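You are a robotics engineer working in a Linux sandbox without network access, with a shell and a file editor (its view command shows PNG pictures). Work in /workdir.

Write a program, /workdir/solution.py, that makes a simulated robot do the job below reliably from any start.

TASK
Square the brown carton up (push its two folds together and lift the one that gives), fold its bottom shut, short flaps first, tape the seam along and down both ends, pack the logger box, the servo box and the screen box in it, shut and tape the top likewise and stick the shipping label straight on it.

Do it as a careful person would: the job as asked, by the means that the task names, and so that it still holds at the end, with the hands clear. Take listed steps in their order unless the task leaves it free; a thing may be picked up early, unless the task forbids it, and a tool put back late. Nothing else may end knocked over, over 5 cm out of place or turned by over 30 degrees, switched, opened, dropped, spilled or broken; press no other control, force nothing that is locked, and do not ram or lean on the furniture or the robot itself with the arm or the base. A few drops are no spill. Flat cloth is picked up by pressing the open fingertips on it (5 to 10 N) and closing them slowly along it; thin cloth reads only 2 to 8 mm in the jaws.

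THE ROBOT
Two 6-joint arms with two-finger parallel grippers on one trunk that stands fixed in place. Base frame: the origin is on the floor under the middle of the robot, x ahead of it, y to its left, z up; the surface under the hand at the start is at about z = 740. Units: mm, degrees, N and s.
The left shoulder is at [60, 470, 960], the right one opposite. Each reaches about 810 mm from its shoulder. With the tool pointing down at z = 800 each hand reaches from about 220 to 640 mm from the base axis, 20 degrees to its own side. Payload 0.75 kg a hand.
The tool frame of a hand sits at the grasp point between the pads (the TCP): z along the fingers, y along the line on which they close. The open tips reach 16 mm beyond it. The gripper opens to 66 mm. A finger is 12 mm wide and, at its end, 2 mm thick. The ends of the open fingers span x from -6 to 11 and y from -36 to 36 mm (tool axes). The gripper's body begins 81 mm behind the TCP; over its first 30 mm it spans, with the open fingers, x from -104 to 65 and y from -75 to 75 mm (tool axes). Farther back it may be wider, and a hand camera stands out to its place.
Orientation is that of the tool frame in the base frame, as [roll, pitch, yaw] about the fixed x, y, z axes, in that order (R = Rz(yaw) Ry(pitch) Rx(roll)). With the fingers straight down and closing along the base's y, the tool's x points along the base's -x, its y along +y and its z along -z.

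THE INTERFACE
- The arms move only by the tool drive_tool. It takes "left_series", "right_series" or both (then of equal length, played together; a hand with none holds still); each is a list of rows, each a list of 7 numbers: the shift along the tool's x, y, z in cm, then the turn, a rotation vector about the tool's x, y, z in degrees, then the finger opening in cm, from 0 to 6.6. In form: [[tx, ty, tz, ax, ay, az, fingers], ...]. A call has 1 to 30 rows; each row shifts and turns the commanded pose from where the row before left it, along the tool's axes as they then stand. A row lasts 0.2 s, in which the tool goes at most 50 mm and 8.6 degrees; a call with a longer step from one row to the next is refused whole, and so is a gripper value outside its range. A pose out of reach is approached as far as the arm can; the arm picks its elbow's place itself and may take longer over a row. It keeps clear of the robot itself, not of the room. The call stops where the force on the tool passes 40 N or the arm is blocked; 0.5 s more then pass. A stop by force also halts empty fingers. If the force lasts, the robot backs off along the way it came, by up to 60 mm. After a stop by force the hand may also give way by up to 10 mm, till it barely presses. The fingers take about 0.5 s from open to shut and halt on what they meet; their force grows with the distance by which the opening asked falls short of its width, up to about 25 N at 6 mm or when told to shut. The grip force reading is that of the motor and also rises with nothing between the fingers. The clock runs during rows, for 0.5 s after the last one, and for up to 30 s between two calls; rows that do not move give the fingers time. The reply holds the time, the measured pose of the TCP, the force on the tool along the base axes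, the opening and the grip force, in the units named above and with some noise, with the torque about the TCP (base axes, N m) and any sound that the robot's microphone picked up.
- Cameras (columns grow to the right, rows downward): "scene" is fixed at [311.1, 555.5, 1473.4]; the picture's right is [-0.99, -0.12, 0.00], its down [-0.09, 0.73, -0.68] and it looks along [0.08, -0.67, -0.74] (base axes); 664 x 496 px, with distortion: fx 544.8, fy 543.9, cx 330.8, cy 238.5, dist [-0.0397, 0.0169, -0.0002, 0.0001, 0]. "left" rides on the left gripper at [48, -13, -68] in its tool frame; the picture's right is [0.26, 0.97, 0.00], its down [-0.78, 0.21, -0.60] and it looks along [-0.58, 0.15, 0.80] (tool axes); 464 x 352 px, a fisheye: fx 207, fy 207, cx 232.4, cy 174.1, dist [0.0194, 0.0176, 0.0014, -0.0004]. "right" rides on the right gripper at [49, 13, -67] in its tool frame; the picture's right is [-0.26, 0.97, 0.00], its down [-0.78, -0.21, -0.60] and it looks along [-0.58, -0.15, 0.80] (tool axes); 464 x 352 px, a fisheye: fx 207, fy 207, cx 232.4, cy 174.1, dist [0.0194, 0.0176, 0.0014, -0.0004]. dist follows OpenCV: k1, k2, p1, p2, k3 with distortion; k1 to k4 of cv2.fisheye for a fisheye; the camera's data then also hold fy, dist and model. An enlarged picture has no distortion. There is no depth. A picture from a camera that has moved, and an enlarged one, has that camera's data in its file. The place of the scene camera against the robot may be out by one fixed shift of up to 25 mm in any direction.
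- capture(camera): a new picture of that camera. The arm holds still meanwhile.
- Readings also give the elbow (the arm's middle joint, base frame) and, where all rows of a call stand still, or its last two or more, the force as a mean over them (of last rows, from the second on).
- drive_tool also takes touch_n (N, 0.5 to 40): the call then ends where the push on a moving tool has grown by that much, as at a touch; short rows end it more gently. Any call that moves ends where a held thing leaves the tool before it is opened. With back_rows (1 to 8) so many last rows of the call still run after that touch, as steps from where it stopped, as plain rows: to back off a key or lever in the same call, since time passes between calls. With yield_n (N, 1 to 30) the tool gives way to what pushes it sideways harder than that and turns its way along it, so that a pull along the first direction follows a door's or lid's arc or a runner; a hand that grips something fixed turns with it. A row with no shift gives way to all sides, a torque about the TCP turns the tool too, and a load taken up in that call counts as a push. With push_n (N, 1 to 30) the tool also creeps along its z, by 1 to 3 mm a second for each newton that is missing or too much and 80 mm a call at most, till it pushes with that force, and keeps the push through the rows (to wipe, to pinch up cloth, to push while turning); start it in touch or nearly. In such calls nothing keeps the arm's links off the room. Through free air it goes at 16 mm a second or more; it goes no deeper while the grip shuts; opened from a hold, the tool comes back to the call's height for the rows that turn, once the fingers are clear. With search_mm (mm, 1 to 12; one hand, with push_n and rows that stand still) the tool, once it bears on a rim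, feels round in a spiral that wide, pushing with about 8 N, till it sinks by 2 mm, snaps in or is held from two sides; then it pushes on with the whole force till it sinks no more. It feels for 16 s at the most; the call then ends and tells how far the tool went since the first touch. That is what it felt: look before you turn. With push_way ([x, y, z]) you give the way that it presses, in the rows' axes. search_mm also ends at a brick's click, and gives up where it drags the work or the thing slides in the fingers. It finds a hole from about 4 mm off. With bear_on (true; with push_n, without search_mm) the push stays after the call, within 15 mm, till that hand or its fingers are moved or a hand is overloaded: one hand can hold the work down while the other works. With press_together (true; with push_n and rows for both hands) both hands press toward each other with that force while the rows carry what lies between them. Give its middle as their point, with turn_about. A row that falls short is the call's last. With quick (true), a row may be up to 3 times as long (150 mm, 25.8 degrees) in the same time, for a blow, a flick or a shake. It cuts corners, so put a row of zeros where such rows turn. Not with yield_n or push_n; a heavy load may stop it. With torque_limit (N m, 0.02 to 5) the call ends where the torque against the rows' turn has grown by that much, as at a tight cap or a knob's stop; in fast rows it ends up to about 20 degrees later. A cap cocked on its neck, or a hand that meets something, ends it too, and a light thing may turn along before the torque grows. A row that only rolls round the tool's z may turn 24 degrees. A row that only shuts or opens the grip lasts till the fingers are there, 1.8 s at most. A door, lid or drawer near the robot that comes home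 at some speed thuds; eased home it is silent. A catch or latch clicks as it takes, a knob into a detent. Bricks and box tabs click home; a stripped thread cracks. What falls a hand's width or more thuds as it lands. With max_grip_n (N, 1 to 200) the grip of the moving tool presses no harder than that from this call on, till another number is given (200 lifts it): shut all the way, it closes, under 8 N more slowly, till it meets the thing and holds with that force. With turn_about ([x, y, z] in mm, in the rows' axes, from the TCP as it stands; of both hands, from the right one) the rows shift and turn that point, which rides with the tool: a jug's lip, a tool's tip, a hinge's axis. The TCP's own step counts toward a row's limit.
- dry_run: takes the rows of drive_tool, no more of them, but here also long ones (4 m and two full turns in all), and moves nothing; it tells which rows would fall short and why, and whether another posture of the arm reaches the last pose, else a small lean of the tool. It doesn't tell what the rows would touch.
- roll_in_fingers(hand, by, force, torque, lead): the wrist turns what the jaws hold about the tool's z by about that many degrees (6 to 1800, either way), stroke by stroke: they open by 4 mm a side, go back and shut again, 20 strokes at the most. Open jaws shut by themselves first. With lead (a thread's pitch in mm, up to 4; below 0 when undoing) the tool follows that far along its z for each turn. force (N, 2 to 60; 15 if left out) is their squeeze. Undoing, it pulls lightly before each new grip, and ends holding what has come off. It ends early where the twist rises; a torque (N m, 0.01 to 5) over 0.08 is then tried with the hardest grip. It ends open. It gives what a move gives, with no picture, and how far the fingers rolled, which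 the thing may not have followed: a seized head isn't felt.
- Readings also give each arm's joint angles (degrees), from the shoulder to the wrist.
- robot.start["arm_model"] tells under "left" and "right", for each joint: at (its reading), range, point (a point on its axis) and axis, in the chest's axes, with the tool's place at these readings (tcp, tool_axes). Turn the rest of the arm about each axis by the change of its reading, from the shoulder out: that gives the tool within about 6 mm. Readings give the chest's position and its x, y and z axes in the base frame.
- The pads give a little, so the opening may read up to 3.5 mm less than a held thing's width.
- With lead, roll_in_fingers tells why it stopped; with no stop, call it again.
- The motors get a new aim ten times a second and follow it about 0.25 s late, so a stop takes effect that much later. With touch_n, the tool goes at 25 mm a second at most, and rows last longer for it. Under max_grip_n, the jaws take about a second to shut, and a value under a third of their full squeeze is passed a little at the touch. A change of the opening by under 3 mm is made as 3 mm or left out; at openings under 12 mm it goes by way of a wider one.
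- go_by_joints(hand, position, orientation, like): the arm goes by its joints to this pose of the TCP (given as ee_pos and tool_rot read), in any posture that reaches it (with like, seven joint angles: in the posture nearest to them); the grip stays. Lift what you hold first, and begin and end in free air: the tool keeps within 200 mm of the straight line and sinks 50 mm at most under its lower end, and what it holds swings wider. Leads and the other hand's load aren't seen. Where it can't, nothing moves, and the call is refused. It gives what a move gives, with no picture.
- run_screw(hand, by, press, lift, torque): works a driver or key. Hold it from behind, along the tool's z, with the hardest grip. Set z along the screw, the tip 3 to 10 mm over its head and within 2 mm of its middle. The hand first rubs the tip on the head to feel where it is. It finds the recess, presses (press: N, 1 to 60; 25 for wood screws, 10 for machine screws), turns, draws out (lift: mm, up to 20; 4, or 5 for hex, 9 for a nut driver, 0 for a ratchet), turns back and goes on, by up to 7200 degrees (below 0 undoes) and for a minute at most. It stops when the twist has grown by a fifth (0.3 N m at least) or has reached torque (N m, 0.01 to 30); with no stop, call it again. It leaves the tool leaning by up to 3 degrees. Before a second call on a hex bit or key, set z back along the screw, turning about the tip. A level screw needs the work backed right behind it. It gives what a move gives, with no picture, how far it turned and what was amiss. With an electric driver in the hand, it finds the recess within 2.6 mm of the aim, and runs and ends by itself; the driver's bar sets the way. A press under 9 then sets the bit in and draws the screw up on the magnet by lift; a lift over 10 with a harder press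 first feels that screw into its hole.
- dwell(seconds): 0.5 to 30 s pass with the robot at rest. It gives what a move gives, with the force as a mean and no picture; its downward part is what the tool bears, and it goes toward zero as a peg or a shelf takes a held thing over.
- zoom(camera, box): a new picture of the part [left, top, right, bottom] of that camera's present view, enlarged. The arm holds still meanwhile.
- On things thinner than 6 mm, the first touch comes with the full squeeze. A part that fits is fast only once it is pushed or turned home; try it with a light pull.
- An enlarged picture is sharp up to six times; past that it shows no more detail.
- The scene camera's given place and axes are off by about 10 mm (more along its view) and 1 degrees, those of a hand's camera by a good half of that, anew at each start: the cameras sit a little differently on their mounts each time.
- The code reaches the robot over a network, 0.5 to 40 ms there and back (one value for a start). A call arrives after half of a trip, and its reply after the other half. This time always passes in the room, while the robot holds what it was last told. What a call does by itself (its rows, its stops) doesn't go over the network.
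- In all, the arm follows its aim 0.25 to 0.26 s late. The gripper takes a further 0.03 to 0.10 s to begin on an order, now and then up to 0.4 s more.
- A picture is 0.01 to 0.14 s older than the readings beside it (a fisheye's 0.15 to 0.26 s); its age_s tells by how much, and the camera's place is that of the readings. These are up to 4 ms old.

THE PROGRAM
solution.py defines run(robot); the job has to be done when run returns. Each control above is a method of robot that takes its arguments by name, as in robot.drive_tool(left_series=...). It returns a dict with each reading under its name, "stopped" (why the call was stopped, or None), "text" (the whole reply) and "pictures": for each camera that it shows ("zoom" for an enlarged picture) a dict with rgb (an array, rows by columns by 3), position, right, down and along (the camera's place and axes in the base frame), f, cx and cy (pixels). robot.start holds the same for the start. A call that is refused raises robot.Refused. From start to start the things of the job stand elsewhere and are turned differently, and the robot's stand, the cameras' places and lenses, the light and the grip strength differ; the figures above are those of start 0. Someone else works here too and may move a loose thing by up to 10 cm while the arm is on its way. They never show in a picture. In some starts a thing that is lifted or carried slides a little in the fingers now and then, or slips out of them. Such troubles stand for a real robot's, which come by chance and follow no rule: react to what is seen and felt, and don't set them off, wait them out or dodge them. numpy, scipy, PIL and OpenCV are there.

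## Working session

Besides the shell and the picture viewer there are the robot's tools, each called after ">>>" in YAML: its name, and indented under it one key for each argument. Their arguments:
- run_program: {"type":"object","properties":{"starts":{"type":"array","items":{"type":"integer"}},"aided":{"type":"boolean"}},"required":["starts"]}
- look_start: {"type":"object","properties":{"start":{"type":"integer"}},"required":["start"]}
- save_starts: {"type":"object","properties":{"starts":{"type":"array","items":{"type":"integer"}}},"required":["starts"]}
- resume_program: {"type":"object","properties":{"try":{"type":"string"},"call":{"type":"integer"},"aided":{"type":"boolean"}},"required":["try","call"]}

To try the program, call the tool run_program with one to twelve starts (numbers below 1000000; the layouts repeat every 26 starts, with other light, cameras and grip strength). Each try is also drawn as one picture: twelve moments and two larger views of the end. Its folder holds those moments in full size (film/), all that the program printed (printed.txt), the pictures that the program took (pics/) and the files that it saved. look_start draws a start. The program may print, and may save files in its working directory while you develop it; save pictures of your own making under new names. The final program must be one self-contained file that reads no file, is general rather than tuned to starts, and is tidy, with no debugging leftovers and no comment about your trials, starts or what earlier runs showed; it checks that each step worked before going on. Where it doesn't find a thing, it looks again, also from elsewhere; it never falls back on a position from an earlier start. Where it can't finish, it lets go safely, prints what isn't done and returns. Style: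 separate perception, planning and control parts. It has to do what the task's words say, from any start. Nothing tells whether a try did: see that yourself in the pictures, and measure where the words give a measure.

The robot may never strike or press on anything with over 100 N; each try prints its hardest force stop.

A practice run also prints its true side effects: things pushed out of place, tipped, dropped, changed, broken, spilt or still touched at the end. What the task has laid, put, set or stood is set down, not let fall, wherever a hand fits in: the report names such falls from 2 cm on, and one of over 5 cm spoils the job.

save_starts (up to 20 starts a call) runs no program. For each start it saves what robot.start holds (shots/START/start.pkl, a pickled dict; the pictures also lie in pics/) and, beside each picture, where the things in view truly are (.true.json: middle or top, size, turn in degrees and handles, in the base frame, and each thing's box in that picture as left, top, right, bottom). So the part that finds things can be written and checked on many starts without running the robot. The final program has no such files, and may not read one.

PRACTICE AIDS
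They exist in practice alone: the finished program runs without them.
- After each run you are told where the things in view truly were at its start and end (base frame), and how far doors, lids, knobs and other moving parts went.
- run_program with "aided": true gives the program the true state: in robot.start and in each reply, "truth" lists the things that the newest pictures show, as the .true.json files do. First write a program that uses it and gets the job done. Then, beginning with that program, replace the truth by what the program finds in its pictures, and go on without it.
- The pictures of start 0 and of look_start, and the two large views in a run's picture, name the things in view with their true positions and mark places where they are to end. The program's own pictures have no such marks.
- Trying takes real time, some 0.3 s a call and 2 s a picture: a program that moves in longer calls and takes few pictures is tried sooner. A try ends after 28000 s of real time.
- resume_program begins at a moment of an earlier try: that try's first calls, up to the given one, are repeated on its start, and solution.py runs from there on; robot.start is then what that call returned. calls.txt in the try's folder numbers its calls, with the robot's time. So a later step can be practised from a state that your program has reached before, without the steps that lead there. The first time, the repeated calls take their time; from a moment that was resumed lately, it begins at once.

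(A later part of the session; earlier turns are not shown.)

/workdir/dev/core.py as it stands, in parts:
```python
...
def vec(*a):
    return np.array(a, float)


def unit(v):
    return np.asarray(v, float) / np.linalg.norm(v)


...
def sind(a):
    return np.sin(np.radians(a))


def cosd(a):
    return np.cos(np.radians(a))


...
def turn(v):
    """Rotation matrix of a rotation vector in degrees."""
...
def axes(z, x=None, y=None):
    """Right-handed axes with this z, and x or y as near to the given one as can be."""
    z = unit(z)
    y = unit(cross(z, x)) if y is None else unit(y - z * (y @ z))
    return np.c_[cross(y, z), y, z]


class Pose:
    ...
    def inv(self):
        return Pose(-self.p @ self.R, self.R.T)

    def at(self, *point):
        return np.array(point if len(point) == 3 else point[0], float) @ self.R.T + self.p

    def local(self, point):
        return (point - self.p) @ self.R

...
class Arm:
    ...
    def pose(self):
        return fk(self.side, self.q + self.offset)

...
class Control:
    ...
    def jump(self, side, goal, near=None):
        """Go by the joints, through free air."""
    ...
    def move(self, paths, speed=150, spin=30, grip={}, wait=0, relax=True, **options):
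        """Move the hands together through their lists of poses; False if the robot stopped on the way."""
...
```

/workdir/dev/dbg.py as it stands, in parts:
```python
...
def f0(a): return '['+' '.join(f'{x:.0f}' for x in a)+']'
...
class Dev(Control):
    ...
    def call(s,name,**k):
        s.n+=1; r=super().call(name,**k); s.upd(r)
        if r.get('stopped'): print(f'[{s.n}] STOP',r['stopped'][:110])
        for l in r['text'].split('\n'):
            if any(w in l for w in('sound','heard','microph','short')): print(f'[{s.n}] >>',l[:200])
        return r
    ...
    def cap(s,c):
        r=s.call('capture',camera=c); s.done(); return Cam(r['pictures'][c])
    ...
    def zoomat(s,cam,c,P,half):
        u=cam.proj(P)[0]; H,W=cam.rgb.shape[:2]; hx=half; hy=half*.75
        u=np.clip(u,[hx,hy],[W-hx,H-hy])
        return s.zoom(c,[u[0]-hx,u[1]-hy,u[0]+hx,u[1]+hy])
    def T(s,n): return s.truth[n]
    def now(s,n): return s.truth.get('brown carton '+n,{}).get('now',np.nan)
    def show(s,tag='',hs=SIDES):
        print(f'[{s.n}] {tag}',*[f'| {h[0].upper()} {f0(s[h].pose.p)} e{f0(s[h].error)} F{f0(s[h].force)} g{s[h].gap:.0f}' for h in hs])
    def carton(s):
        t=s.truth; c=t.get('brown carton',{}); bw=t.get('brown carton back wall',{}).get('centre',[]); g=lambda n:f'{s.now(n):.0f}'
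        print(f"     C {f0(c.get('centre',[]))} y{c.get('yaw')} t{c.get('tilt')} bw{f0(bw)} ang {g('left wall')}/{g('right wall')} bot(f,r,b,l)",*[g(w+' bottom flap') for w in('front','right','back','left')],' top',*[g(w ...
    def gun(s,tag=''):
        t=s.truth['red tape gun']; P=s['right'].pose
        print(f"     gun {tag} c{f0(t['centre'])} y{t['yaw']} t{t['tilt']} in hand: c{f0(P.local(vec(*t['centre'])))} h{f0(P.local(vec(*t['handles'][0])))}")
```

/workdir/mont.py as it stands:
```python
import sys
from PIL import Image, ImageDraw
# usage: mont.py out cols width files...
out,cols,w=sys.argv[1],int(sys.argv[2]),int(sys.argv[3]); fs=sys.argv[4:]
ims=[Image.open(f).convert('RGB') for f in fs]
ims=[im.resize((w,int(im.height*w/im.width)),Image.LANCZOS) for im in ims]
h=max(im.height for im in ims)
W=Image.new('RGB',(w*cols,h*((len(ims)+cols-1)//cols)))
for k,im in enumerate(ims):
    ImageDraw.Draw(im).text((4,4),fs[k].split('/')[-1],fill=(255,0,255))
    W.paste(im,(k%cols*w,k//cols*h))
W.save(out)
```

View /workdir/tmp/m.png

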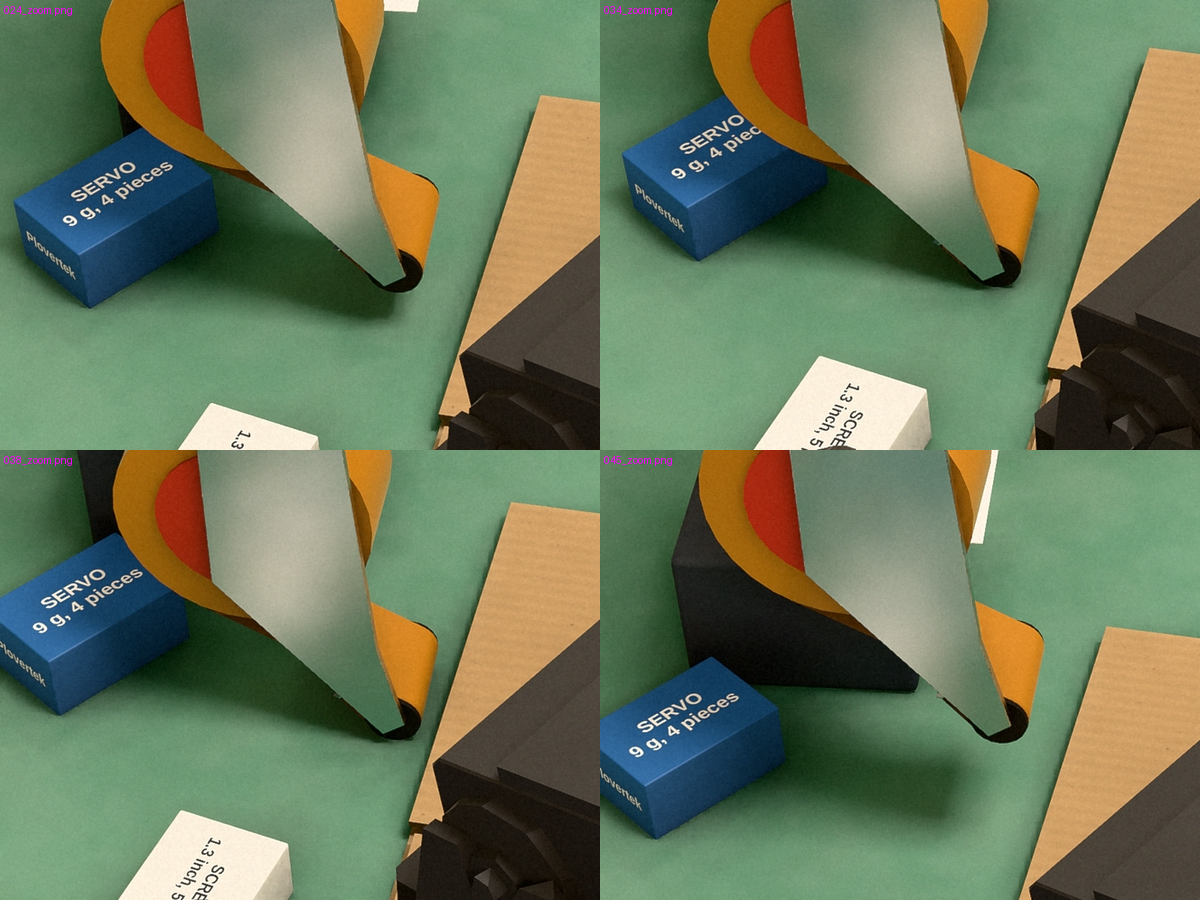

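```bash
cd /workdir && cat > solution.py <<'EOF'
import sys; sys.path.insert(0,'/workdir/dev')
from dbg import *
def run(robot):
    c=Dev(robot,0); L,R=c['left'],c['right']; I=c.mem['I']
    RL=axes(-Z-Y*.7,x=-X)
    c.jump('left',Pose((327,-10,820),RL)); c.move(dict(left=Pose((327,-10,748),RL)),grip=dict(left=0),speed=50); c.show('hold')
    def hand(p,lean=0): return Pose(p,turn(-Y*lean)@np.c_[-Z,X,-Y])@Pose((142,-51,0)).inv()@I.inv()
    def sh(t):
        G=R.pose@I; print(f"[{c.n}] {t} roller{f0(G.at(142,-51,0))} e{f0(R.error)} F{f0(R.force)} M{f0(R.moment*100)} g{R.gap}",f0(c.T('brown carton back wall')['centre']),end=''); c.gun()
    def pic(half=70):
        sc=c.cap('scene'); c.zoomat(sc,'scene',(R.pose@I).at(120,-20,0),half)
    c.move(dict(right=[hand((400,-190,790))]),speed=100); sh('above')
    for z in (766,758,752):
        c.move(dict(right=hand((400,-190,z))),speed=30); sh(z)
    for x in (390,370,340,310):
        c.move(dict(right=hand((x,-190,752))),speed=30); sh(x)
    pic()
    for x,z in ((305,770),(290,785),(275,800)):
        c.move(dict(right=hand((x,-190,z))),speed=30); sh(z)
    pic()
    for x,z in ((275,815),(275,830),(275,850),(285,870)):
        c.move(dict(right=hand((x,-190,z))),speed=30); sh(z)
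    pic()
EOF
```

```text
(no output)
```

>>> resume_program:
  try: "020_start0"
  call: 37
  aided: true

```text
start 0: the program ran to its end; ended at 71 s after 23 calls; force stops 0; side effects: parcel left is still touched; parcel gun is still touched; picture: runs/021_start0/film.png
truly, at the start (base frame, mm): brown carton middle [324.0, -44.0, 742.0], turned -94.0 degrees; logger box middle [542.0, 143.0, 760.0], turned -27.0 degrees; brown carton inside top [284.0, -41.0, 818.0], turned -94.0 degrees; servo box middle [605.0, -196.0, 757.0], turned 141.0 degrees; screen box middle [520.0, -31.0, 755.0], turned 75.0 degrees; shipping label middle [539.0, -321.0, 815.0], turned -87.0 degrees; brown carton back top flap middle [396.0, -200.0, 751.0], turned to 0.0 degrees (shut 90.0, open 0.0); brown carton back wall middle [312.0, -194.0, 751.0], turned to 178.0 degrees (shut 90.0, open 0.0); brown carton back bottom flap middle [229.0, -187.0, 751.0], turned to 0.0 degrees (shut 90.0, open 0.0); brown carton front top flap middle [407.0, -51.0, 742.0], turned to 0.0 degrees (shut 90.0, open 0.0); label feeder middle [565.0, -320.0, 777.0], turned -87.0 degrees; brown carton left top flap middle [406.0, -15.0, 748.0], turned to 0.0 degrees (shut 90.0, open 0.0); brown carton left wall middle [327.0, -9.0, 748.0], turned to 2.0 degrees (shut 90.0, open 0.0); brown carton front bottom flap middle [240.0, -38.0, 742.0], turned to 0.0 degrees (shut 90.0, open 0.0); brown carton left bottom flap middle [247.0, -3.0, 748.0], turned to 0.0 degrees (shut 90.0, open 0.0); red tape gun middle [458.0, -501.0, 769.0], turned 3.0 degrees
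truly, at the end (base frame, mm): brown carton middle [327.0, -50.0, 742.0], turned -94.0 degrees; logger box middle [542.0, 143.0, 760.0], turned -27.0 degrees; brown carton inside top [288.0, -47.0, 818.0], turned -94.0 degrees; servo box middle [605.0, -196.0, 757.0], turned 141.0 degrees; screen box middle [520.0, -31.0, 755.0], turned 75.0 degrees; shipping label middle [539.0, -321.0, 815.0], turned -87.0 degrees; brown carton left wall middle [330.0, -15.0, 748.0], turned to 2.0 degrees (shut 90.0, open 0.0); red tape gun middle [338.0, -191.0, 1014.0], turned -107.0 degrees; brown carton left top flap middle [410.0, -21.0, 748.0], turned to 0.0 degrees (shut 90.0, open 0.0); brown carton left bottom flap middle [250.0, -9.0, 748.0], turned to 0.0 degrees (shut 90.0, open 0.0); brown carton front top flap middle [411.0, -57.0, 742.0], turned to 0.0 degrees (shut 90.0, open 0.0); brown carton front bottom flap middle [244.0, -44.0, 742.0], turned to 0.0 degrees (shut 90.0, open 0.0); brown carton back wall middle [315.0, -200.0, 751.0], turned to 178.0 degrees (shut 90.0, open 0.0); brown carton back top flap middle [399.0, -206.0, 751.0], turned to 0.5 degrees (shut 90.0, open 0.0); brown carton back bottom flap middle [232.0, -193.0, 751.0], turned to 0.0 degrees (shut 90.0, open 0.0); label feeder middle [565.0, -320.0, 777.0], turned -87.0 degrees
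truly, parts that move: brown carton back top flap turns from 90 (shut) to 0 (open) degrees: 0 at the start, 0 to 0.6 on the way, 0.5 at the end; brown carton back wall turns from 90 (shut) to 0 (open) degrees: 178 at the start, 178 to 178 on the way, 178 at the end; brown carton back bottom flap turns from 90 (shut) to 0 (open) degrees: 0 at the start, 0 to 0 on the way, 0 at the end; brown carton front top flap turns from 90 (shut) to 0 (open) degrees: 0 at the start, 0 to 0 on the way, 0 at the end; brown carton left top flap turns from 90 (shut) to 0 (open) degrees: 0 at the start, 0 to 0 on the way, 0 at the end; brown carton left wall turns from 90 (shut) to 0 (open) degrees: 2 at the start, 2 to 2 on the way, 2 at the end; brown carton front bottom flap turns from 90 (shut) to 0 (open) degrees: 0 at the start, 0 to 0 on the way, 0 at the end; brown carton left bottom flap turns from 90 (shut) to 0 (open) degrees: 0 at the start, 0 to 0 on the way, 0 at the end
 16 -1 -0 -0] F[-6 12 16] g0 | R [481 -175 1011] e[0 -1 1 0 -0 -0] F[2 1 -5] g22
[42] above roller[401 -191 789] e[0 -1 -1 0 -0 -0] F[2 1 -8] M[8 -8 -28] g21.9 [315 -198 751]     gun  c[452 -191 932] y-86.0 t89 in hand: c[-41 21 24] h[35 4 -32]
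[43] 766 roller[400 -192 767] e[0 -2 1 -0 0 -0] F[-1 -1 -6] M[4 -3 -29] g21.9 [315 -199 751]     gun  c[452 -192 910] y-89.0 t89 in hand: c[-41 21 23] h[35 4 -31]
[44] 758 roller[402 -188 763] e[1 0 5 1 -0 -0] F[-2 0 -3] M[6 1 -33] g21.9 [315 -199 751]     gun  c[453 -190 906] y-26.0 t90 in hand: c[-41 21 23] h[35 3 -31]
[45] 752 roller[403 -186 762] e[3 0 11 1 0 -1] F[4 3 2] M[-8 13 -21] g21.9 [315 -199 751]     gun  c[455 -189 906] y168.0 t90 in hand: c[-41 21 23] h[35 4 -31]
[46] 390 roller[396 -187 763] e[3 -1 11 1 -1 -1] F[4 -0 0] M[14 30 12] g21.9 [315 -199 751]     gun  c[446 -190 907] y-6.0 t90 in hand: c[-40 21 23] h[35 4 -31]
[47] 370 roller[376 -187 763] e[3 0 11 1 -1 -1] F[2 1 3] M[10 7 -14] g21.9 [315 -199 751]     gun  c[426 -190 907] y-5.0 t90 in hand: c[-41 21 23] h[35 4 -32]
[48] 340 roller[345 -187 763] e[3 -1 11 1 -1 -1] F[-1 -1 3] M[-8 19 -23] g21.9 [315 -199 751]     gun  c[395 -190 907] y-9.0 t90 in hand: c[-40 21 23] h[35 4 -31]
[49] 310 roller[315 -187 763] e[4 -0 11 1 -0 -1] F[0 -0 3] M[-23 15 -21] g21.9 [315 -199 751]     gun  c[366 -190 906] y-28.0 t90 in hand: c[-41 21 23] h[35 4 -32]
[52] 770 roller[308 -190 774] e[1 -1 5 0 -1 -0] F[6 2 -4] M[-5 4 15] g21.9 [315 -199 751]     gun  c[359 -191 918] y-57.0 t89 in hand: c[-41 21 23] h[35 4 -31]
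[53] 785 roller[291 -191 788] e[0 -2 3 0 -0 0] F[-1 2 -6] M[1 -7 -28] g21.9 [315 -199 751]     gun  c[343 -192 932] y-81.0 t89 in hand: c[-41 21 22] h[35 4 -32]
[54] 800 roller[276 -191 802] e[1 -1 2 0 0 -0] F[5 0 -5] M[7 23 20] g21.9 [315 -199 751]     gun  c[328 -191 946] y-94.0 t89 in hand: c[-40 21 23] h[35 4 -32]
[57] 815 roller[276 -192 817] e[0 -1 2 -0 -0 0] F[2 1 -5] M[-4 19 33] g21.9 [315 -199 751]     gun  c[328 -191 961] y-79.0 t89 in hand: c[-41 22 23] h[35 4 -31]
[58] 830 roller[276 -191 832] e[0 -1 2 0 -0 0] F[1 1 -6] M[3 19 17] g21.9 [315 -199 751]     gun  c[327 -191 976] y-84.0 t89 in hand: c[-41 21 23] h[35 4 -31]
[59] 850 roller[278 -191 853] e[2 -1 3 0 -0 -0] F[6 2 -3] M[-13 19 20] g21.9 [315 -200 751]     gun  c[329 -191 996] y-76.0 t89 in hand: c[-41 21 23] h[35 4 -32]
[60] 870 roller[285 -191 871] e[1 -1 0 -0 0 -0] F[6 1 -6] M[15 27 14] g21.9 [315 -200 751]     gun  c[338 -191 1014] y-107.0 t89 in hand: c[-41 21 23] h[36 4 -31]
```

```bash
cd /workdir && python3 mont.py tmp/m.png 2 600 runs/021_start0/pics/*zoom.png runs/021_start0/film/11*
```

```text
(no output)
```

View /workdir/tmp/m.png

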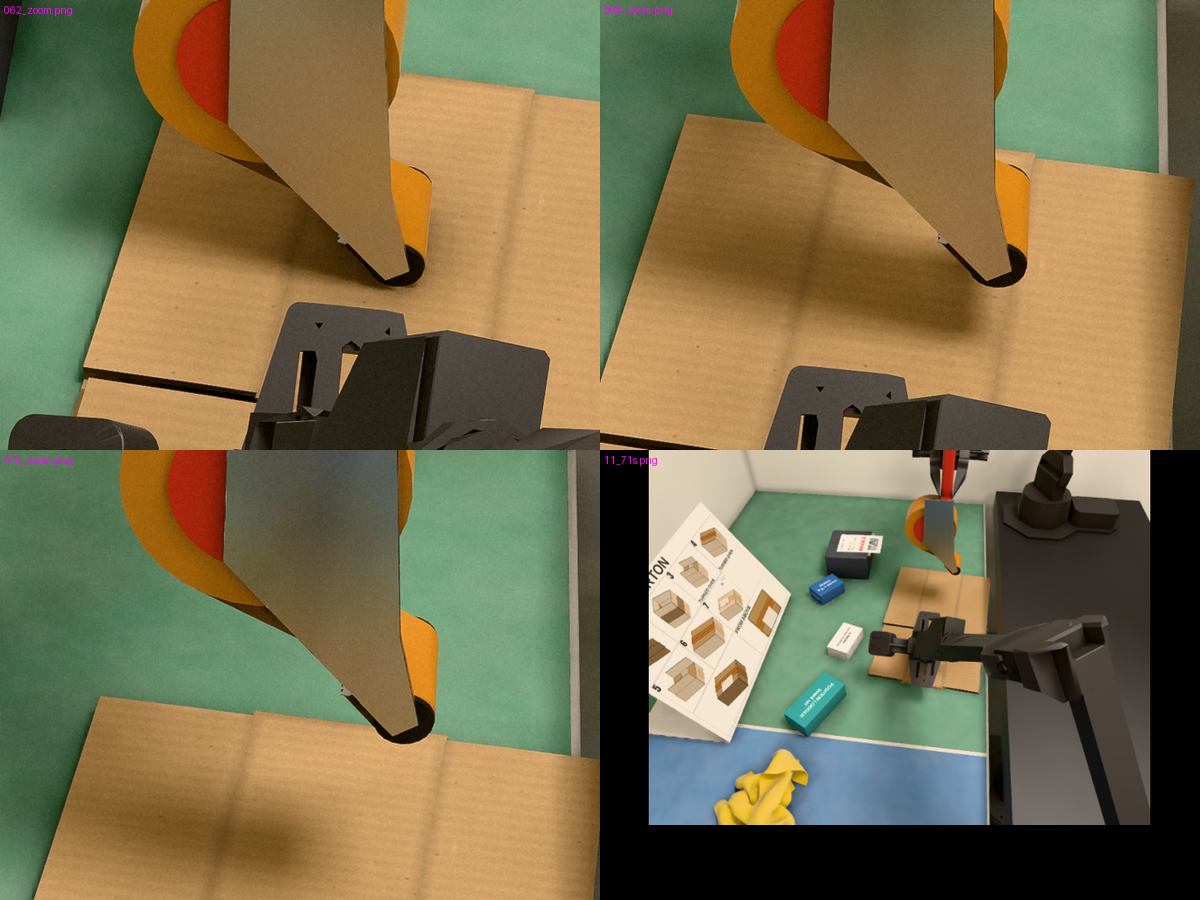

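```bash
cd /workdir && cat > solution.py <<'EOF'
import sys; sys.path.insert(0,'/workdir/dev')
from dbg import *
def run(robot):
    c=Dev(robot,0); L,R=c['left'],c['right']; I=c.mem['I']
    RL=axes(-Z-Y*1.,x=-X)
    c.move(dict(left=[L.goal+Z*40,Pose((410,58,790),RL),Pose((410,58,745),RL)]),speed=60); c.show('hold'); c.cap('scene')
    W=Pose(c.T('brown carton left wall')['centre'],turn(Z*-4)); W.p[2]=750
    def hand(p,lean=0): return W@Pose(p,turn(-Y*lean)@np.c_[-Z,X,-Y])@Pose((142,-51,0)).inv()@I.inv()
    def sh(t):
        G=R.pose@I; print(f"[{c.n}] {t} roller{f0(W.local(G.at(142,-51,0)))} e{f0(R.error)} F{f0(R.force)} M{f0(R.moment*100)} g{R.gap}",f0(c.T('brown carton left wall')['centre']),end=''); c.gun()
    def pic(half=90):
        c.cap('left'); sc=c.cap('scene'); c.zoomat(sc,'scene',(R.pose@I).at(120,-20,0),half)
    for lean in (0,-36):
        c.move(dict(right=[hand((10,0,80),lean),hand((10,0,30),lean)]),speed=100); sh('above')
        for x,z in ((10,0),(-5,0),(-30,0)):
            c.move(dict(right=hand((x,0,z),lean)),speed=30); sh(x)
        c.move(dict(right=hand((-60,0,40),lean)),speed=30); sh('up'); pic()
EOF
```

```text
(no output)
```

>>> resume_program:
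  try: "021_start0"
  call: 60
  aided: true

```text
start 0: the program ran to its end; ended at 99 s after 18 calls; force stops 0; side effects: parcel left top is still touched; parcel gun is still touched; picture: runs/022_start0/film.png
truly, at the start (base frame, mm): brown carton middle [324.0, -44.0, 742.0], turned -94.0 degrees; logger box middle [542.0, 143.0, 760.0], turned -27.0 degrees; brown carton inside top [284.0, -41.0, 818.0], turned -94.0 degrees; servo box middle [605.0, -196.0, 757.0], turned 141.0 degrees; screen box middle [520.0, -31.0, 755.0], turned 75.0 degrees; shipping label middle [539.0, -321.0, 815.0], turned -87.0 degrees; brown carton back top flap middle [396.0, -200.0, 751.0], turned to 0.0 degrees (shut 90.0, open 0.0); brown carton back wall middle [312.0, -194.0, 751.0], turned to 178.0 degrees (shut 90.0, open 0.0); brown carton back bottom flap middle [229.0, -187.0, 751.0], turned to 0.0 degrees (shut 90.0, open 0.0); brown carton front top flap middle [407.0, -51.0, 742.0], turned to 0.0 degrees (shut 90.0, open 0.0); label feeder middle [565.0, -320.0, 777.0], turned -87.0 degrees; brown carton left top flap middle [406.0, -15.0, 748.0], turned to 0.0 degrees (shut 90.0, open 0.0); brown carton left wall middle [327.0, -9.0, 748.0], turned to 2.0 degrees (shut 90.0, open 0.0); brown carton front bottom flap middle [240.0, -38.0, 742.0], turned to 0.0 degrees (shut 90.0, open 0.0); brown carton left bottom flap middle [247.0, -3.0, 748.0], turned to 0.0 degrees (shut 90.0, open 0.0); red tape gun middle [458.0, -501.0, 769.0], turned 3.0 degrees
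truly, at the end (base frame, mm): brown carton middle [331.0, -55.0, 742.0], turned -95.0 degrees; logger box middle [542.0, 143.0, 760.0], turned -27.0 degrees; brown carton inside top [292.0, -51.0, 819.0], turned -95.0 degrees; servo box middle [605.0, -196.0, 757.0], turned 141.0 degrees; screen box middle [520.0, -31.0, 755.0], turned 75.0 degrees; shipping label middle [539.0, -321.0, 815.0], turned -87.0 degrees; red tape gun middle [402.0, -28.0, 877.0], turned -179.0 degrees; brown carton left top flap middle [414.0, -26.0, 748.0], turned to 0.3 degrees (shut 90.0, open 0.0); brown carton left wall middle [334.0, -20.0, 748.0], turned to 2.0 degrees (shut 90.0, open 0.0); brown carton front top flap middle [415.0, -62.0, 742.0], turned to -0.0 degrees (shut 90.0, open 0.0); brown carton left bottom flap middle [254.0, -13.0, 748.0], turned to 0.0 degrees (shut 90.0, open 0.0); brown carton front bottom flap middle [247.0, -48.0, 742.0], turned to 0.0 degrees (shut 90.0, open 0.0); brown carton back top flap middle [402.0, -211.0, 751.0], turned to 0.5 degrees (shut 90.0, open 0.0); brown carton back wall middle [318.0, -204.0, 751.0], turned to 178.0 degrees (shut 90.0, open 0.0); brown carton back bottom flap middle [235.0, -197.0, 751.0], turned to 0.0 degrees (shut 90.0, open 0.0); yellow cloth middle [577.0, 343.0, 763.0], its own corners [[670.0, 352.0, 741.0], [631.0, 289.0, 741.0], [522.0, 301.0, 741.0], [547.0, 438.0, 750.0]], 22% lying open
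truly, parts that move: brown carton back top flap turns from 90 (shut) to 0 (open) degrees: 0 at the start, 0 to 0.6 on the way, 0.5 at the end; brown carton back wall turns from 90 (shut) to 0 (open) degrees: 178 at the start, 178 to 178 on the way, 178 at the end; brown carton back bottom flap turns from 90 (shut) to 0 (open) degrees: 0 at the start, 0 to 0 on the way, 0 at the end; brown carton front top flap turns from 90 (shut) to 0 (open) degrees: 0 at the start, 0 to 0 on the way, -0 at the end; brown carton left top flap turns from 90 (shut) to 0 (open) degrees: 0 at the start, 0 to 0.3 on the way, 0.3 at the end; brown carton left wall turns from 90 (shut) to 0 (open) degrees: 2 at the start, 2 to 2 on the way, 2 at the end; brown carton front bottom flap turns from 90 (shut) to 0 (open) degrees: 0 at the start, 0 to 0 on the way, 0 at the end; brown carton left bottom flap turns from 90 (shut) to 0 (open) degrees: 0 at the start, 0 to 0 on the way, 0 at the end
resumed; match 0.08 call 62
[63] hold | L [415 53 758] e[5 -5 13 -1 -1 0] F[1 2 10] g0 | R [317 -185 1061] e[1 -1 1 -0 0 -0] F[3 1 -4] g22
[65] above roller[12 -1 31] e[2 -1 1 -0 -0 -0] F[0 0 -6] M[9 -9 -21] g21.9 [334 -19 748]     gun  c[397 -24 923] y-96.0 t89 in hand: c[-42 21 24] h[34 3 -30]
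[66] 10 roller[12 5 11] e[3 1 11 1 -0 -1] F[0 1 0] M[-3 10 -22] g21.9 [334 -19 748]     gun  c[398 -23 903] y-104.0 t89 in hand: c[-43 21 23] h[36 3 -29]
[67] -5 roller[-2 3 11] e[2 -1 11 1 -0 -1] F[-4 -4 1] M[-2 7 -27] g21.9 [334 -19 748]     gun  c[382 -23 904] y-88.0 t88 in hand: c[-42 20 23] h[35 3 -30]
[68] -30 roller[-26 4 11] e[3 -1 11 1 -0 -1] F[-1 -1 1] M[1 10 -28] g21.9 [334 -20 748]     gun  c[358 -22 904] y-94.0 t89 in hand: c[-42 20 22] h[35 3 -29]
[69] up roller[-57 -1 42] e[1 -1 2 0 -1 0] F[1 2 -3] M[-5 -15 -12] g21.9 [334 -20 748]     gun  c[327 -21 935] y-83.0 t87 in hand: c[-43 20 22] h[35 3 -29]
[73] above roller[15 -5 27] e[2 -4 -2 0 -1 0] F[-9 -5 -6] M[-5 -26 -20] g21.9 [334 -20 748]     gun  c[473 -34 865] y-179.0 t88 in hand: c[-41 20 22] h[37 3 -31]
[74] 10 roller[9 4 9] e[0 2 9 1 0 -0] F[11 7 -1] M[-8 30 10] g21.9 [334 -20 748]     gun  c[470 -29 846] y-180.0 t88 in hand: c[-41 20 20] h[38 3 -31]
[75] -5 roller[-4 4 9] e[3 -0 8 0 1 -1] F[-2 -1 -2] M[18 33 -23] g21.9 [334 -20 748]     gun  c[457 -29 845] y180.0 t88 in hand: c[-41 20 21] h[37 3 -30]
[76] -30 roller[-29 2 9] e[2 -1 7 0 1 -1] F[-9 -4 -3] M[15 18 -33] g21.9 [334 -20 748]     gun  c[432 -28 845] y180.0 t88 in hand: c[-40 20 21] h[37 3 -31]
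[77] up roller[-57 -2 38] e[1 -2 -0 0 -1 0] F[-1 -0 -7] M[13 -15 -21] g21.9 [334 -20 748]     gun  c[402 -28 877] y-179.0 t87 in hand: c[-41 20 21] h[37 3 -30]
```

```bash
cd /workdir && python3 mont.py tmp/m.png 2 600 runs/022_start0/pics/*zoom.png $(ls runs/022_start0/pics/*left.png | tail -2)
```

```text
(no output)
```

View /workdir/tmp/m.png

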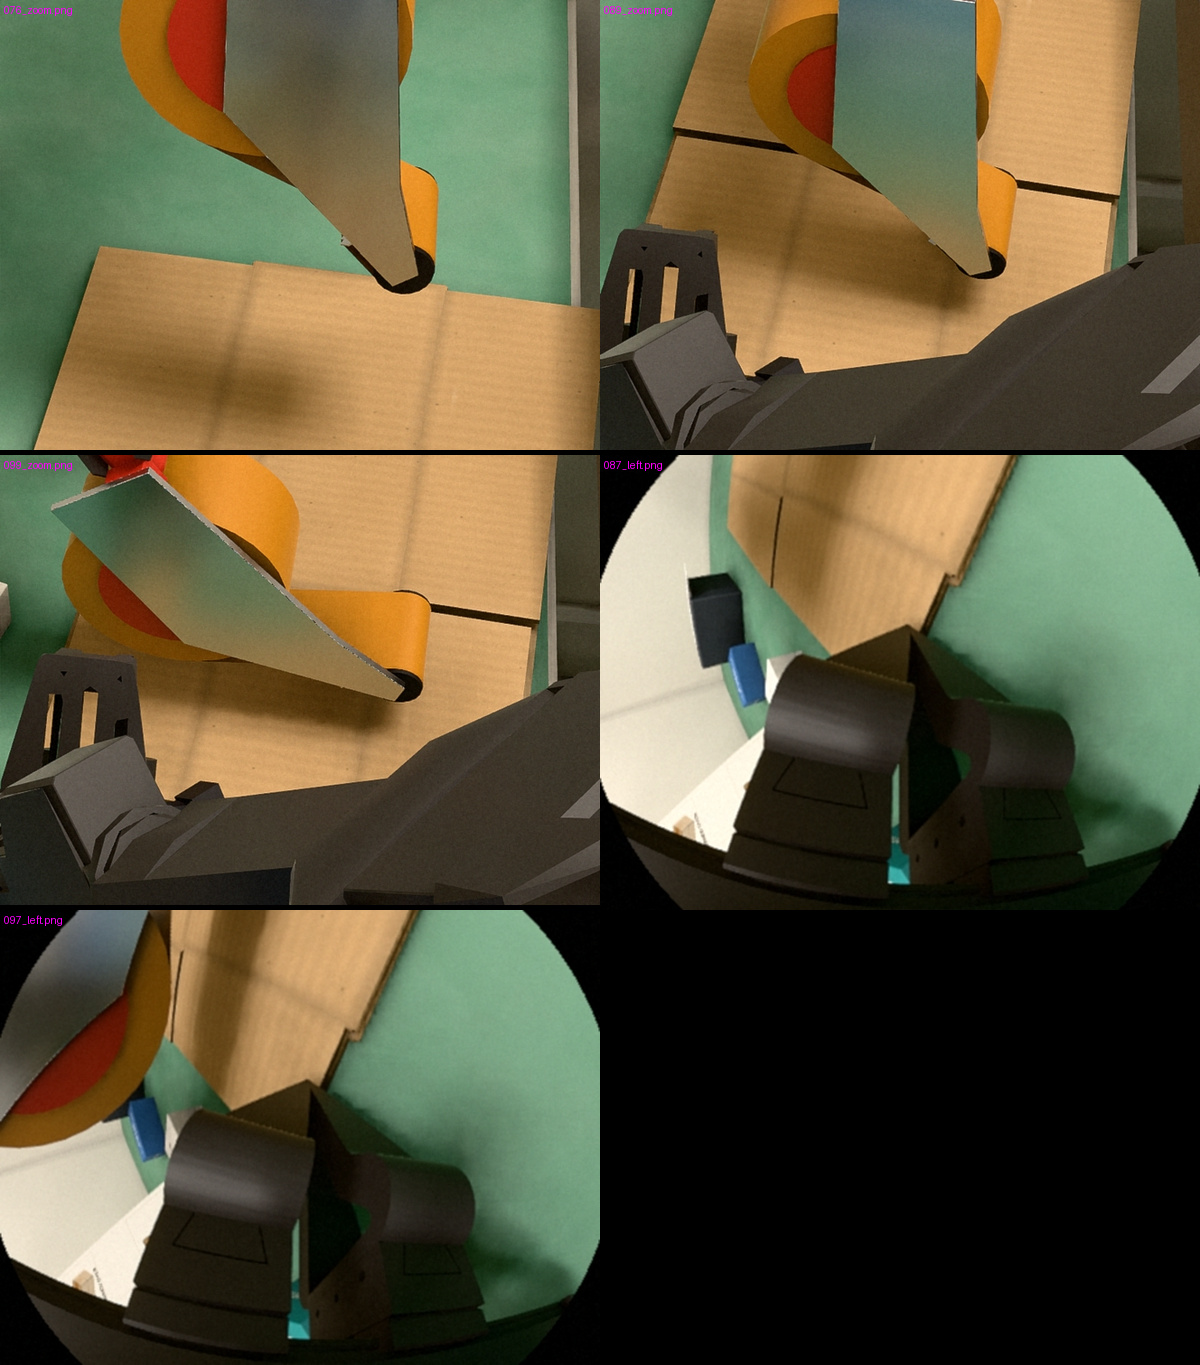

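```bash
cd /workdir && cat > solution.py <<'EOF'
import sys; sys.path.insert(0,'/workdir/dev')
from dbg import *
def run(robot):
    c=Dev(robot,0); L,R=c['left'],c['right']; I=c.mem['I']
    c.cap('scene')
    W=Pose(c.T('brown carton left wall')['centre'],turn(Z*-5)); W.p[2]=750
    def hand(p,lean=0): return W@Pose(p,turn(-Y*lean)@np.c_[-Z,X,-Y])@Pose((142,-51,0)).inv()@I.inv()
    def sh(t):
        G=R.pose@I; print(f"[{c.n}] {t} roller{f0(W.local(G.at(142,-51,0)))} F{f0(R.force)} g{R.gap}",end=''); c.gun()
    def pic(half=90):
        sc=c.cap('scene'); c.zoomat(sc,'scene',W.p,half)
    for lean in (-36,-10,20,40):
        c.move(dict(right=[hand((30,0,50),lean)]),speed=100)
        for x,z in ((30,-15),(-30,-15),(30,-15)):
            c.move(dict(right=hand((x,0,z),lean)),speed=30); sh(lean)
        c.move(dict(right=[hand((30,0,50),lean),hand((-30,0,90),lean)]),speed=60); pic()
EOF
```

```text
(no output)
```

>>> resume_program:
  try: "022_start0"
  call: 77
  aided: true

```text
start 0: the program ran to its end; ended at 156 s after 29 calls; force stops 0; side effects: parcel left top is still touched; parcel gun is still touched; picture: runs/023_start0/film.png
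truly, at the start (base frame, mm): brown carton middle [324.0, -44.0, 742.0], turned -94.0 degrees; logger box middle [542.0, 143.0, 760.0], turned -27.0 degrees; brown carton inside top [284.0, -41.0, 818.0], turned -94.0 degrees; servo box middle [605.0, -196.0, 757.0], turned 141.0 degrees; screen box middle [520.0, -31.0, 755.0], turned 75.0 degrees; shipping label middle [539.0, -321.0, 815.0], turned -87.0 degrees; brown carton back top flap middle [396.0, -200.0, 751.0], turned to 0.0 degrees (shut 90.0, open 0.0); brown carton back wall middle [312.0, -194.0, 751.0], turned to 178.0 degrees (shut 90.0, open 0.0); brown carton back bottom flap middle [229.0, -187.0, 751.0], turned to 0.0 degrees (shut 90.0, open 0.0); brown carton front top flap middle [407.0, -51.0, 742.0], turned to 0.0 degrees (shut 90.0, open 0.0); label feeder middle [565.0, -320.0, 777.0], turned -87.0 degrees; brown carton left top flap middle [406.0, -15.0, 748.0], turned to 0.0 degrees (shut 90.0, open 0.0); brown carton left wall middle [327.0, -9.0, 748.0], turned to 2.0 degrees (shut 90.0, open 0.0); brown carton front bottom flap middle [240.0, -38.0, 742.0], turned to 0.0 degrees (shut 90.0, open 0.0); brown carton left bottom flap middle [247.0, -3.0, 748.0], turned to 0.0 degrees (shut 90.0, open 0.0); red tape gun middle [458.0, -501.0, 769.0], turned 3.0 degrees
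truly, at the end (base frame, mm): brown carton middle [331.0, -55.0, 742.0], turned -95.0 degrees; logger box middle [542.0, 143.0, 760.0], turned -27.0 degrees; brown carton inside top [292.0, -52.0, 819.0], turned -95.0 degrees; servo box middle [605.0, -196.0, 757.0], turned 141.0 degrees; screen box middle [534.0, -30.0, 755.0], turned 87.0 degrees; shipping label middle [539.0, -321.0, 815.0], turned -87.0 degrees; red tape gun middle [274.0, -21.0, 1053.0], turned -24.0 degrees; brown carton left top flap middle [414.0, -27.0, 748.0], turned to 0.3 degrees (shut 90.0, open 0.0); brown carton left wall middle [334.0, -20.0, 748.0], turned to 2.0 degrees (shut 90.0, open 0.0); brown carton front top flap middle [415.0, -62.0, 742.0], turned to -0.0 degrees (shut 90.0, open 0.0); brown carton left bottom flap middle [255.0, -13.0, 748.0], turned to 0.0 degrees (shut 90.0, open 0.0); brown carton front bottom flap middle [248.0, -48.0, 742.0], turned to 0.0 degrees (shut 90.0, open 0.0); brown carton back top flap middle [402.0, -211.0, 751.0], turned to 0.5 degrees (shut 90.0, open 0.0); brown carton back wall middle [318.0, -204.0, 751.0], turned to 178.0 degrees (shut 90.0, open 0.0); brown carton back bottom flap middle [235.0, -197.0, 751.0], turned to 0.0 degrees (shut 90.0, open 0.0); yellow cloth middle [577.0, 343.0, 763.0], its own corners [[670.0, 352.0, 741.0], [631.0, 289.0, 741.0], [522.0, 301.0, 741.0], [547.0, 438.0, 750.0]], 22% lying open
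truly, parts that move: brown carton back top flap turns from 90 (shut) to 0 (open) degrees: 0 at the start, 0 to 0.5 on the way, 0.5 at the end; brown carton back wall turns from 90 (shut) to 0 (open) degrees: 178 at the start, 178 to 178 on the way, 178 at the end; brown carton back bottom flap turns from 90 (shut) to 0 (open) degrees: 0 at the start, 0 to 0 on the way, 0 at the end; brown carton front top flap turns from 90 (shut) to 0 (open) degrees: 0 at the start, 0 to 0 on the way, -0 at the end; brown carton left top flap turns from 90 (shut) to 0 (open) degrees: 0 at the start, 0 to 0.3 on the way, 0.3 at the end; brown carton left wall turns from 90 (shut) to 0 (open) degrees: 2 at the start, 2 to 2 on the way, 2 at the end; brown carton front bottom flap turns from 90 (shut) to 0 (open) degrees: 0 at the start, 0 to 0 on the way, 0 at the end; brown carton left bottom flap turns from 90 (shut) to 0 (open) degrees: 0 at the start, 0 to 0 on the way, 0 at the end
resumed; match 0.06 call 80
[83] -36 roller[34 14 18] F[-6 -4 11] g21.9     gun  c[495 -34 857] y-175.0 t85 in hand: c[-42 20 16] h[42 2 -27]
[84] -36 roller[-30 6 4] F[0 1 2] g22.1     gun  c[433 -33 839] y-175.0 t84 in hand: c[-41 19 17] h[42 4 -28]
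[85] -36 roller[20 8 3] F[7 4 1] g22.3     gun  c[482 -32 838] y-174.0 t85 in hand: c[-42 18 18] h[41 5 -28]
[90] -10 roller[27 9 2] F[2 2 0] g22.9     gun  c[438 -29 883] y-178.0 t87 in hand: c[-41 17 21] h[38 7 -29]
[91] -10 roller[-29 7 3] F[1 2 4] g22.9     gun  c[380 -25 884] y-178.0 t88 in hand: c[-42 18 21] h[38 8 -30]
[92] -10 roller[21 7 -2] F[-4 -1 -1] g23.8     gun  c[430 -27 879] y-176.0 t87 in hand: c[-41 15 21] h[39 10 -29]
[97] 20 roller[40 14 11] F[-0 2 4] g21.9     gun  c[366 -17 912] y-10.0 t88 in hand: c[-43 20 21] h[36 1 -27]
[98] 20 roller[-13 10 10] F[-3 -5 10] g21.9     gun  c[312 -16 912] y-10.0 t88 in hand: c[-42 21 22] h[37 2 -28]
[99] 20 roller[34 18 9] F[1 5 5] g21.9     gun  c[362 -14 912] y-14.0 t86 in hand: c[-42 21 20] h[38 1 -26]
[103] >> right hand out of reach, approached as far as the arm can: row 2 (row 2: the arm can't take that pose from this posture; short by 8.0 mm and 2.0 degrees)
[104] >> right hand out of reach, approached as far as the arm can: row 2 (row 2: joint 6 at its end (1 is at the shoulder); short by 5.0 mm and 0.0 degrees)
[104] 40 roller[-7 -11 53] F[1 1 1] g21.9     gun  c[305 -27 953] y-19.0 t84 in hand: c[-43 19 21] h[37 0 -28]
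[105] 40 roller[-66 -12 58] F[1 1 -4] g21.9     gun  c[247 -22 958] y-19.0 t83 in hand: c[-43 19 22] h[37 1 -27]
[106] 40 roller[-14 -10 43] F[1 2 -3] g21.9     gun  c[300 -24 943] y-18.0 t84 in hand: c[-43 19 22] h[37 1 -27]
```

```bash
cd /workdir && python3 mont.py tmp/m.png 2 500 $(ls runs/023_start0/pics/*zoom.png | tail -4)
```

```text
(no output)
```

View /workdir/tmp/m.png

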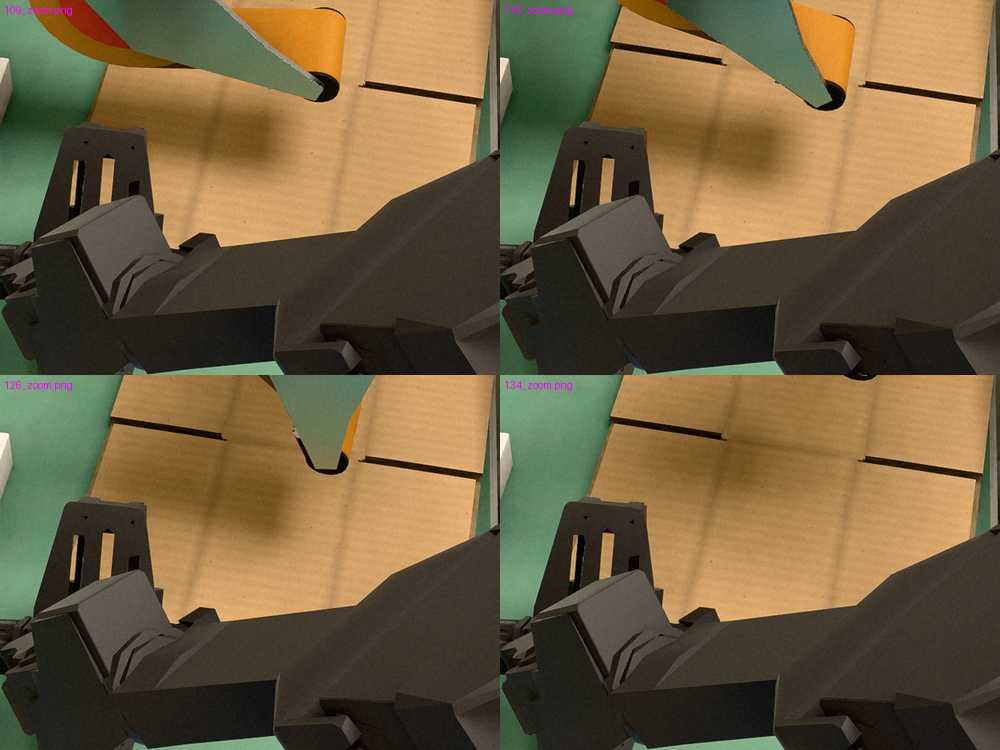

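```bash
cd /workdir
cat > solution.py <<'EOF'
import sys; sys.path.insert(0,'/workdir/dev')
from dbg import *
def run(robot):
    c=Dev(robot,0); L,R=c['left'],c['right']; u,v=c.mem['u'],c.mem['v']
    tip=lambda p,Rm:Pose(p-Rm[:,2]*16,Rm)
    c.move(dict(right=R.goal+u*11),speed=20); c.cap('scene'); c.carton(); c.show()
    c.move(dict(left=[L.goal-u*15+Z*15,L.goal-u*60+Z*200]))
    c.cap('scene'); t=c.T('brown carton back bottom flap'); H=vec(*t['pivot'])-u*50; print(H)
    def at(phi,r=45):
        el=np.interp(phi,[0,60,140],[60,50,18]); Rm=axes(unit(v+.3*u)*cosd(el)-Z*sind(el),x=-Z)
        d=-v*cosd(phi)-Z*sind(phi); n=Z*cosd(phi)-v*sind(phi)
        return tip(H+d*r+n*6,Rm)
    c.jump('left',at(-40)+Z*30); 
    for top in (20,40,60,90,115,140):
        c.move(dict(left=[at(p) for p in np.arange(-20,top+1,10)]+[at(top)]),speed=60); a=c.now('back bottom flap'); 
        if top==90:
            c.move(dict(left=[at(p) for p in np.arange(top,-21,-10)]),speed=60); print('quick',a,c.now('back bottom flap'))
            c.move(dict(left=[at(p) for p in np.arange(-20,top+1,10)]),speed=60); c.call('dwell',seconds=25); a=c.now('back bottom flap')
        if top==140: c.cap('scene')
        c.move(dict(left=[at(p) for p in np.arange(top,-21,-10)]),speed=60); b=c.now('back bottom flap'); c.call('dwell',seconds=15); print(top,a,b,c.now('back bottom flap')); c.carton()
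    c.cap('scene')
EOF
```

```text
(no output)
```

>>> resume_program:
  try: "017_start0"
  call: 44
  aided: true

```text
start 0: the program ran to its end; ended at 214 s after 28 calls; force stops 0; side effects: parcel right is still touched; parcel back is still touched; picture: runs/024_start0/film.png
truly, at the start (base frame, mm): brown carton middle [324.0, -44.0, 742.0], turned -94.0 degrees; logger box middle [542.0, 143.0, 760.0], turned -27.0 degrees; brown carton inside top [284.0, -41.0, 818.0], turned -94.0 degrees; servo box middle [605.0, -196.0, 757.0], turned 141.0 degrees; screen box middle [520.0, -31.0, 755.0], turned 75.0 degrees; shipping label middle [539.0, -321.0, 815.0], turned -87.0 degrees; brown carton back top flap middle [396.0, -200.0, 751.0], turned to 0.0 degrees (shut 90.0, open 0.0); brown carton back wall middle [312.0, -194.0, 751.0], turned to 178.0 degrees (shut 90.0, open 0.0); brown carton back bottom flap middle [229.0, -187.0, 751.0], turned to 0.0 degrees (shut 90.0, open 0.0); brown carton front top flap middle [407.0, -51.0, 742.0], turned to 0.0 degrees (shut 90.0, open 0.0); label feeder middle [565.0, -320.0, 777.0], turned -87.0 degrees; brown carton left top flap middle [406.0, -15.0, 748.0], turned to 0.0 degrees (shut 90.0, open 0.0); brown carton left wall middle [327.0, -9.0, 748.0], turned to 2.0 degrees (shut 90.0, open 0.0); brown carton front bottom flap middle [240.0, -38.0, 742.0], turned to 0.0 degrees (shut 90.0, open 0.0); brown carton left bottom flap middle [247.0, -3.0, 748.0], turned to 0.0 degrees (shut 90.0, open 0.0); red tape gun middle [458.0, -501.0, 769.0], turned 3.0 degrees
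truly, at the end (base frame, mm): brown carton middle [397.0, -22.0, 742.0], turned -123.0 degrees; logger box middle [542.0, 143.0, 760.0], turned -27.0 degrees; brown carton inside top [364.0, 0.0, 818.0], turned -123.0 degrees; servo box middle [605.0, -196.0, 757.0], turned 141.0 degrees; screen box middle [548.0, -59.0, 755.0], turned 57.0 degrees; shipping label middle [539.0, -321.0, 815.0], turned -87.0 degrees; brown carton right wall middle [329.0, -126.0, 817.0], turned to 80.3 degrees (shut 90.0, open 0.0); brown carton back bottom flap middle [320.0, -2.0, 870.0], turned to 37.6 degrees (shut 90.0, open 0.0); brown carton right top flap middle [396.0, -170.0, 817.0], turned to -0.0 degrees (shut 90.0, open 0.0); brown carton back wall middle [383.0, -43.0, 893.0], turned to 99.7 degrees (shut 90.0, open 0.0); brown carton right bottom flap middle [261.0, -85.0, 817.0], turned to -4.0 degrees (shut 90.0, open 0.0); brown carton back top flap middle [454.0, -89.0, 893.0], turned to 0.0 degrees (shut 90.0, open 0.0); brown carton left bottom flap middle [384.0, 105.0, 818.0], turned to 0.0 degrees (shut 90.0, open 0.0); brown carton front bottom flap middle [327.0, 24.0, 742.0], turned to 0.0 degrees (shut 90.0, open 0.0); brown carton front top flap middle [467.0, -68.0, 742.0], turned to 0.4 degrees (shut 90.0, open 0.0); brown carton left wall middle [451.0, 61.0, 818.0], turned to 80.3 degrees (shut 90.0, open 0.0)
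truly, parts that move: brown carton back top flap turns from 90 (shut) to 0 (open) degrees: 0 at the start, 0 to 0 on the way, 0 at the end; brown carton back wall turns from 90 (shut) to 0 (open) degrees: 178 at the start, 85 to 178 on the way, 99.7 at the end; brown carton back bottom flap turns from 90 (shut) to 0 (open) degrees: 0 at the start, 0 to 66.2 on the way, 37.6 at the end; brown carton front top flap turns from 90 (shut) to 0 (open) degrees: 0 at the start, 0 to 0.4 on the way, 0.4 at the end; brown carton left top flap turns from 90 (shut) to 0 (open) degrees: 0 at the start, 0 to 0 on the way, 0 at the end; brown carton left wall turns from 90 (shut) to 0 (open) degrees: 2 at the start, 2 to 95 on the way, 80.3 at the end; brown carton front bottom flap turns from 90 (shut) to 0 (open) degrees: 0 at the start, 0 to 0 on the way, 0 at the end; brown carton left bottom flap turns from 90 (shut) to 0 (open) degrees: 0 at the start, 0 to 0 on the way, 0 at the end
resumed; match 0.03 call 44
     C [336 -29 743] y-95.0 t1 bw[336 -32 897] ang 90/nan bot(f,r,b,l) 0 nan 0 0  top 0 nan 0 0
[46]  | L [346 96 752] e[7 6 3 0 -0 1] F[4 1 -3] g0 | R [327 -156 905] e[7 -1 10 1 -1 -2] F[2 -3 8] g0
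[293.9  21.8 895. ]
20 15.2 2.6 2.6
     C [336 -29 742] y-95.0 t0 bw[335 -32 895] ang 89/nan bot(f,r,b,l) 0 nan 3 0  top 0 nan 0 0
40 32.6 13.8 13.8
     C [336 -29 742] y-95.0 t0 bw[335 -31 895] ang 89/nan bot(f,r,b,l) 0 nan 14 0  top 0 nan 0 0
60 49.0 22.9 22.9
     C [336 -29 742] y-95.0 t0 bw[335 -31 895] ang 88/nan bot(f,r,b,l) 0 nan 23 0  top 0 nan 0 0
quick 66.2 33.5
90 63.3 36.6 36.6
     C [336 -29 742] y-95.0 t0 bw[346 -32 895] ang 87/nan bot(f,r,b,l) 0 nan 37 0  top 0 nan 0 0
115 61.9 36.6 36.6
     C [336 -29 742] y-95.0 t0 bw[362 -35 895] ang 84/nan bot(f,r,b,l) 0 nan 37 0  top 0 nan 0 0
140 47.5 38.1 37.6
     C [336 -29 742] y-95.0 t0 bw[383 -43 893] ang 80/nan bot(f,r,b,l) 0 -4 38 0  top 0 nan 0 0
```

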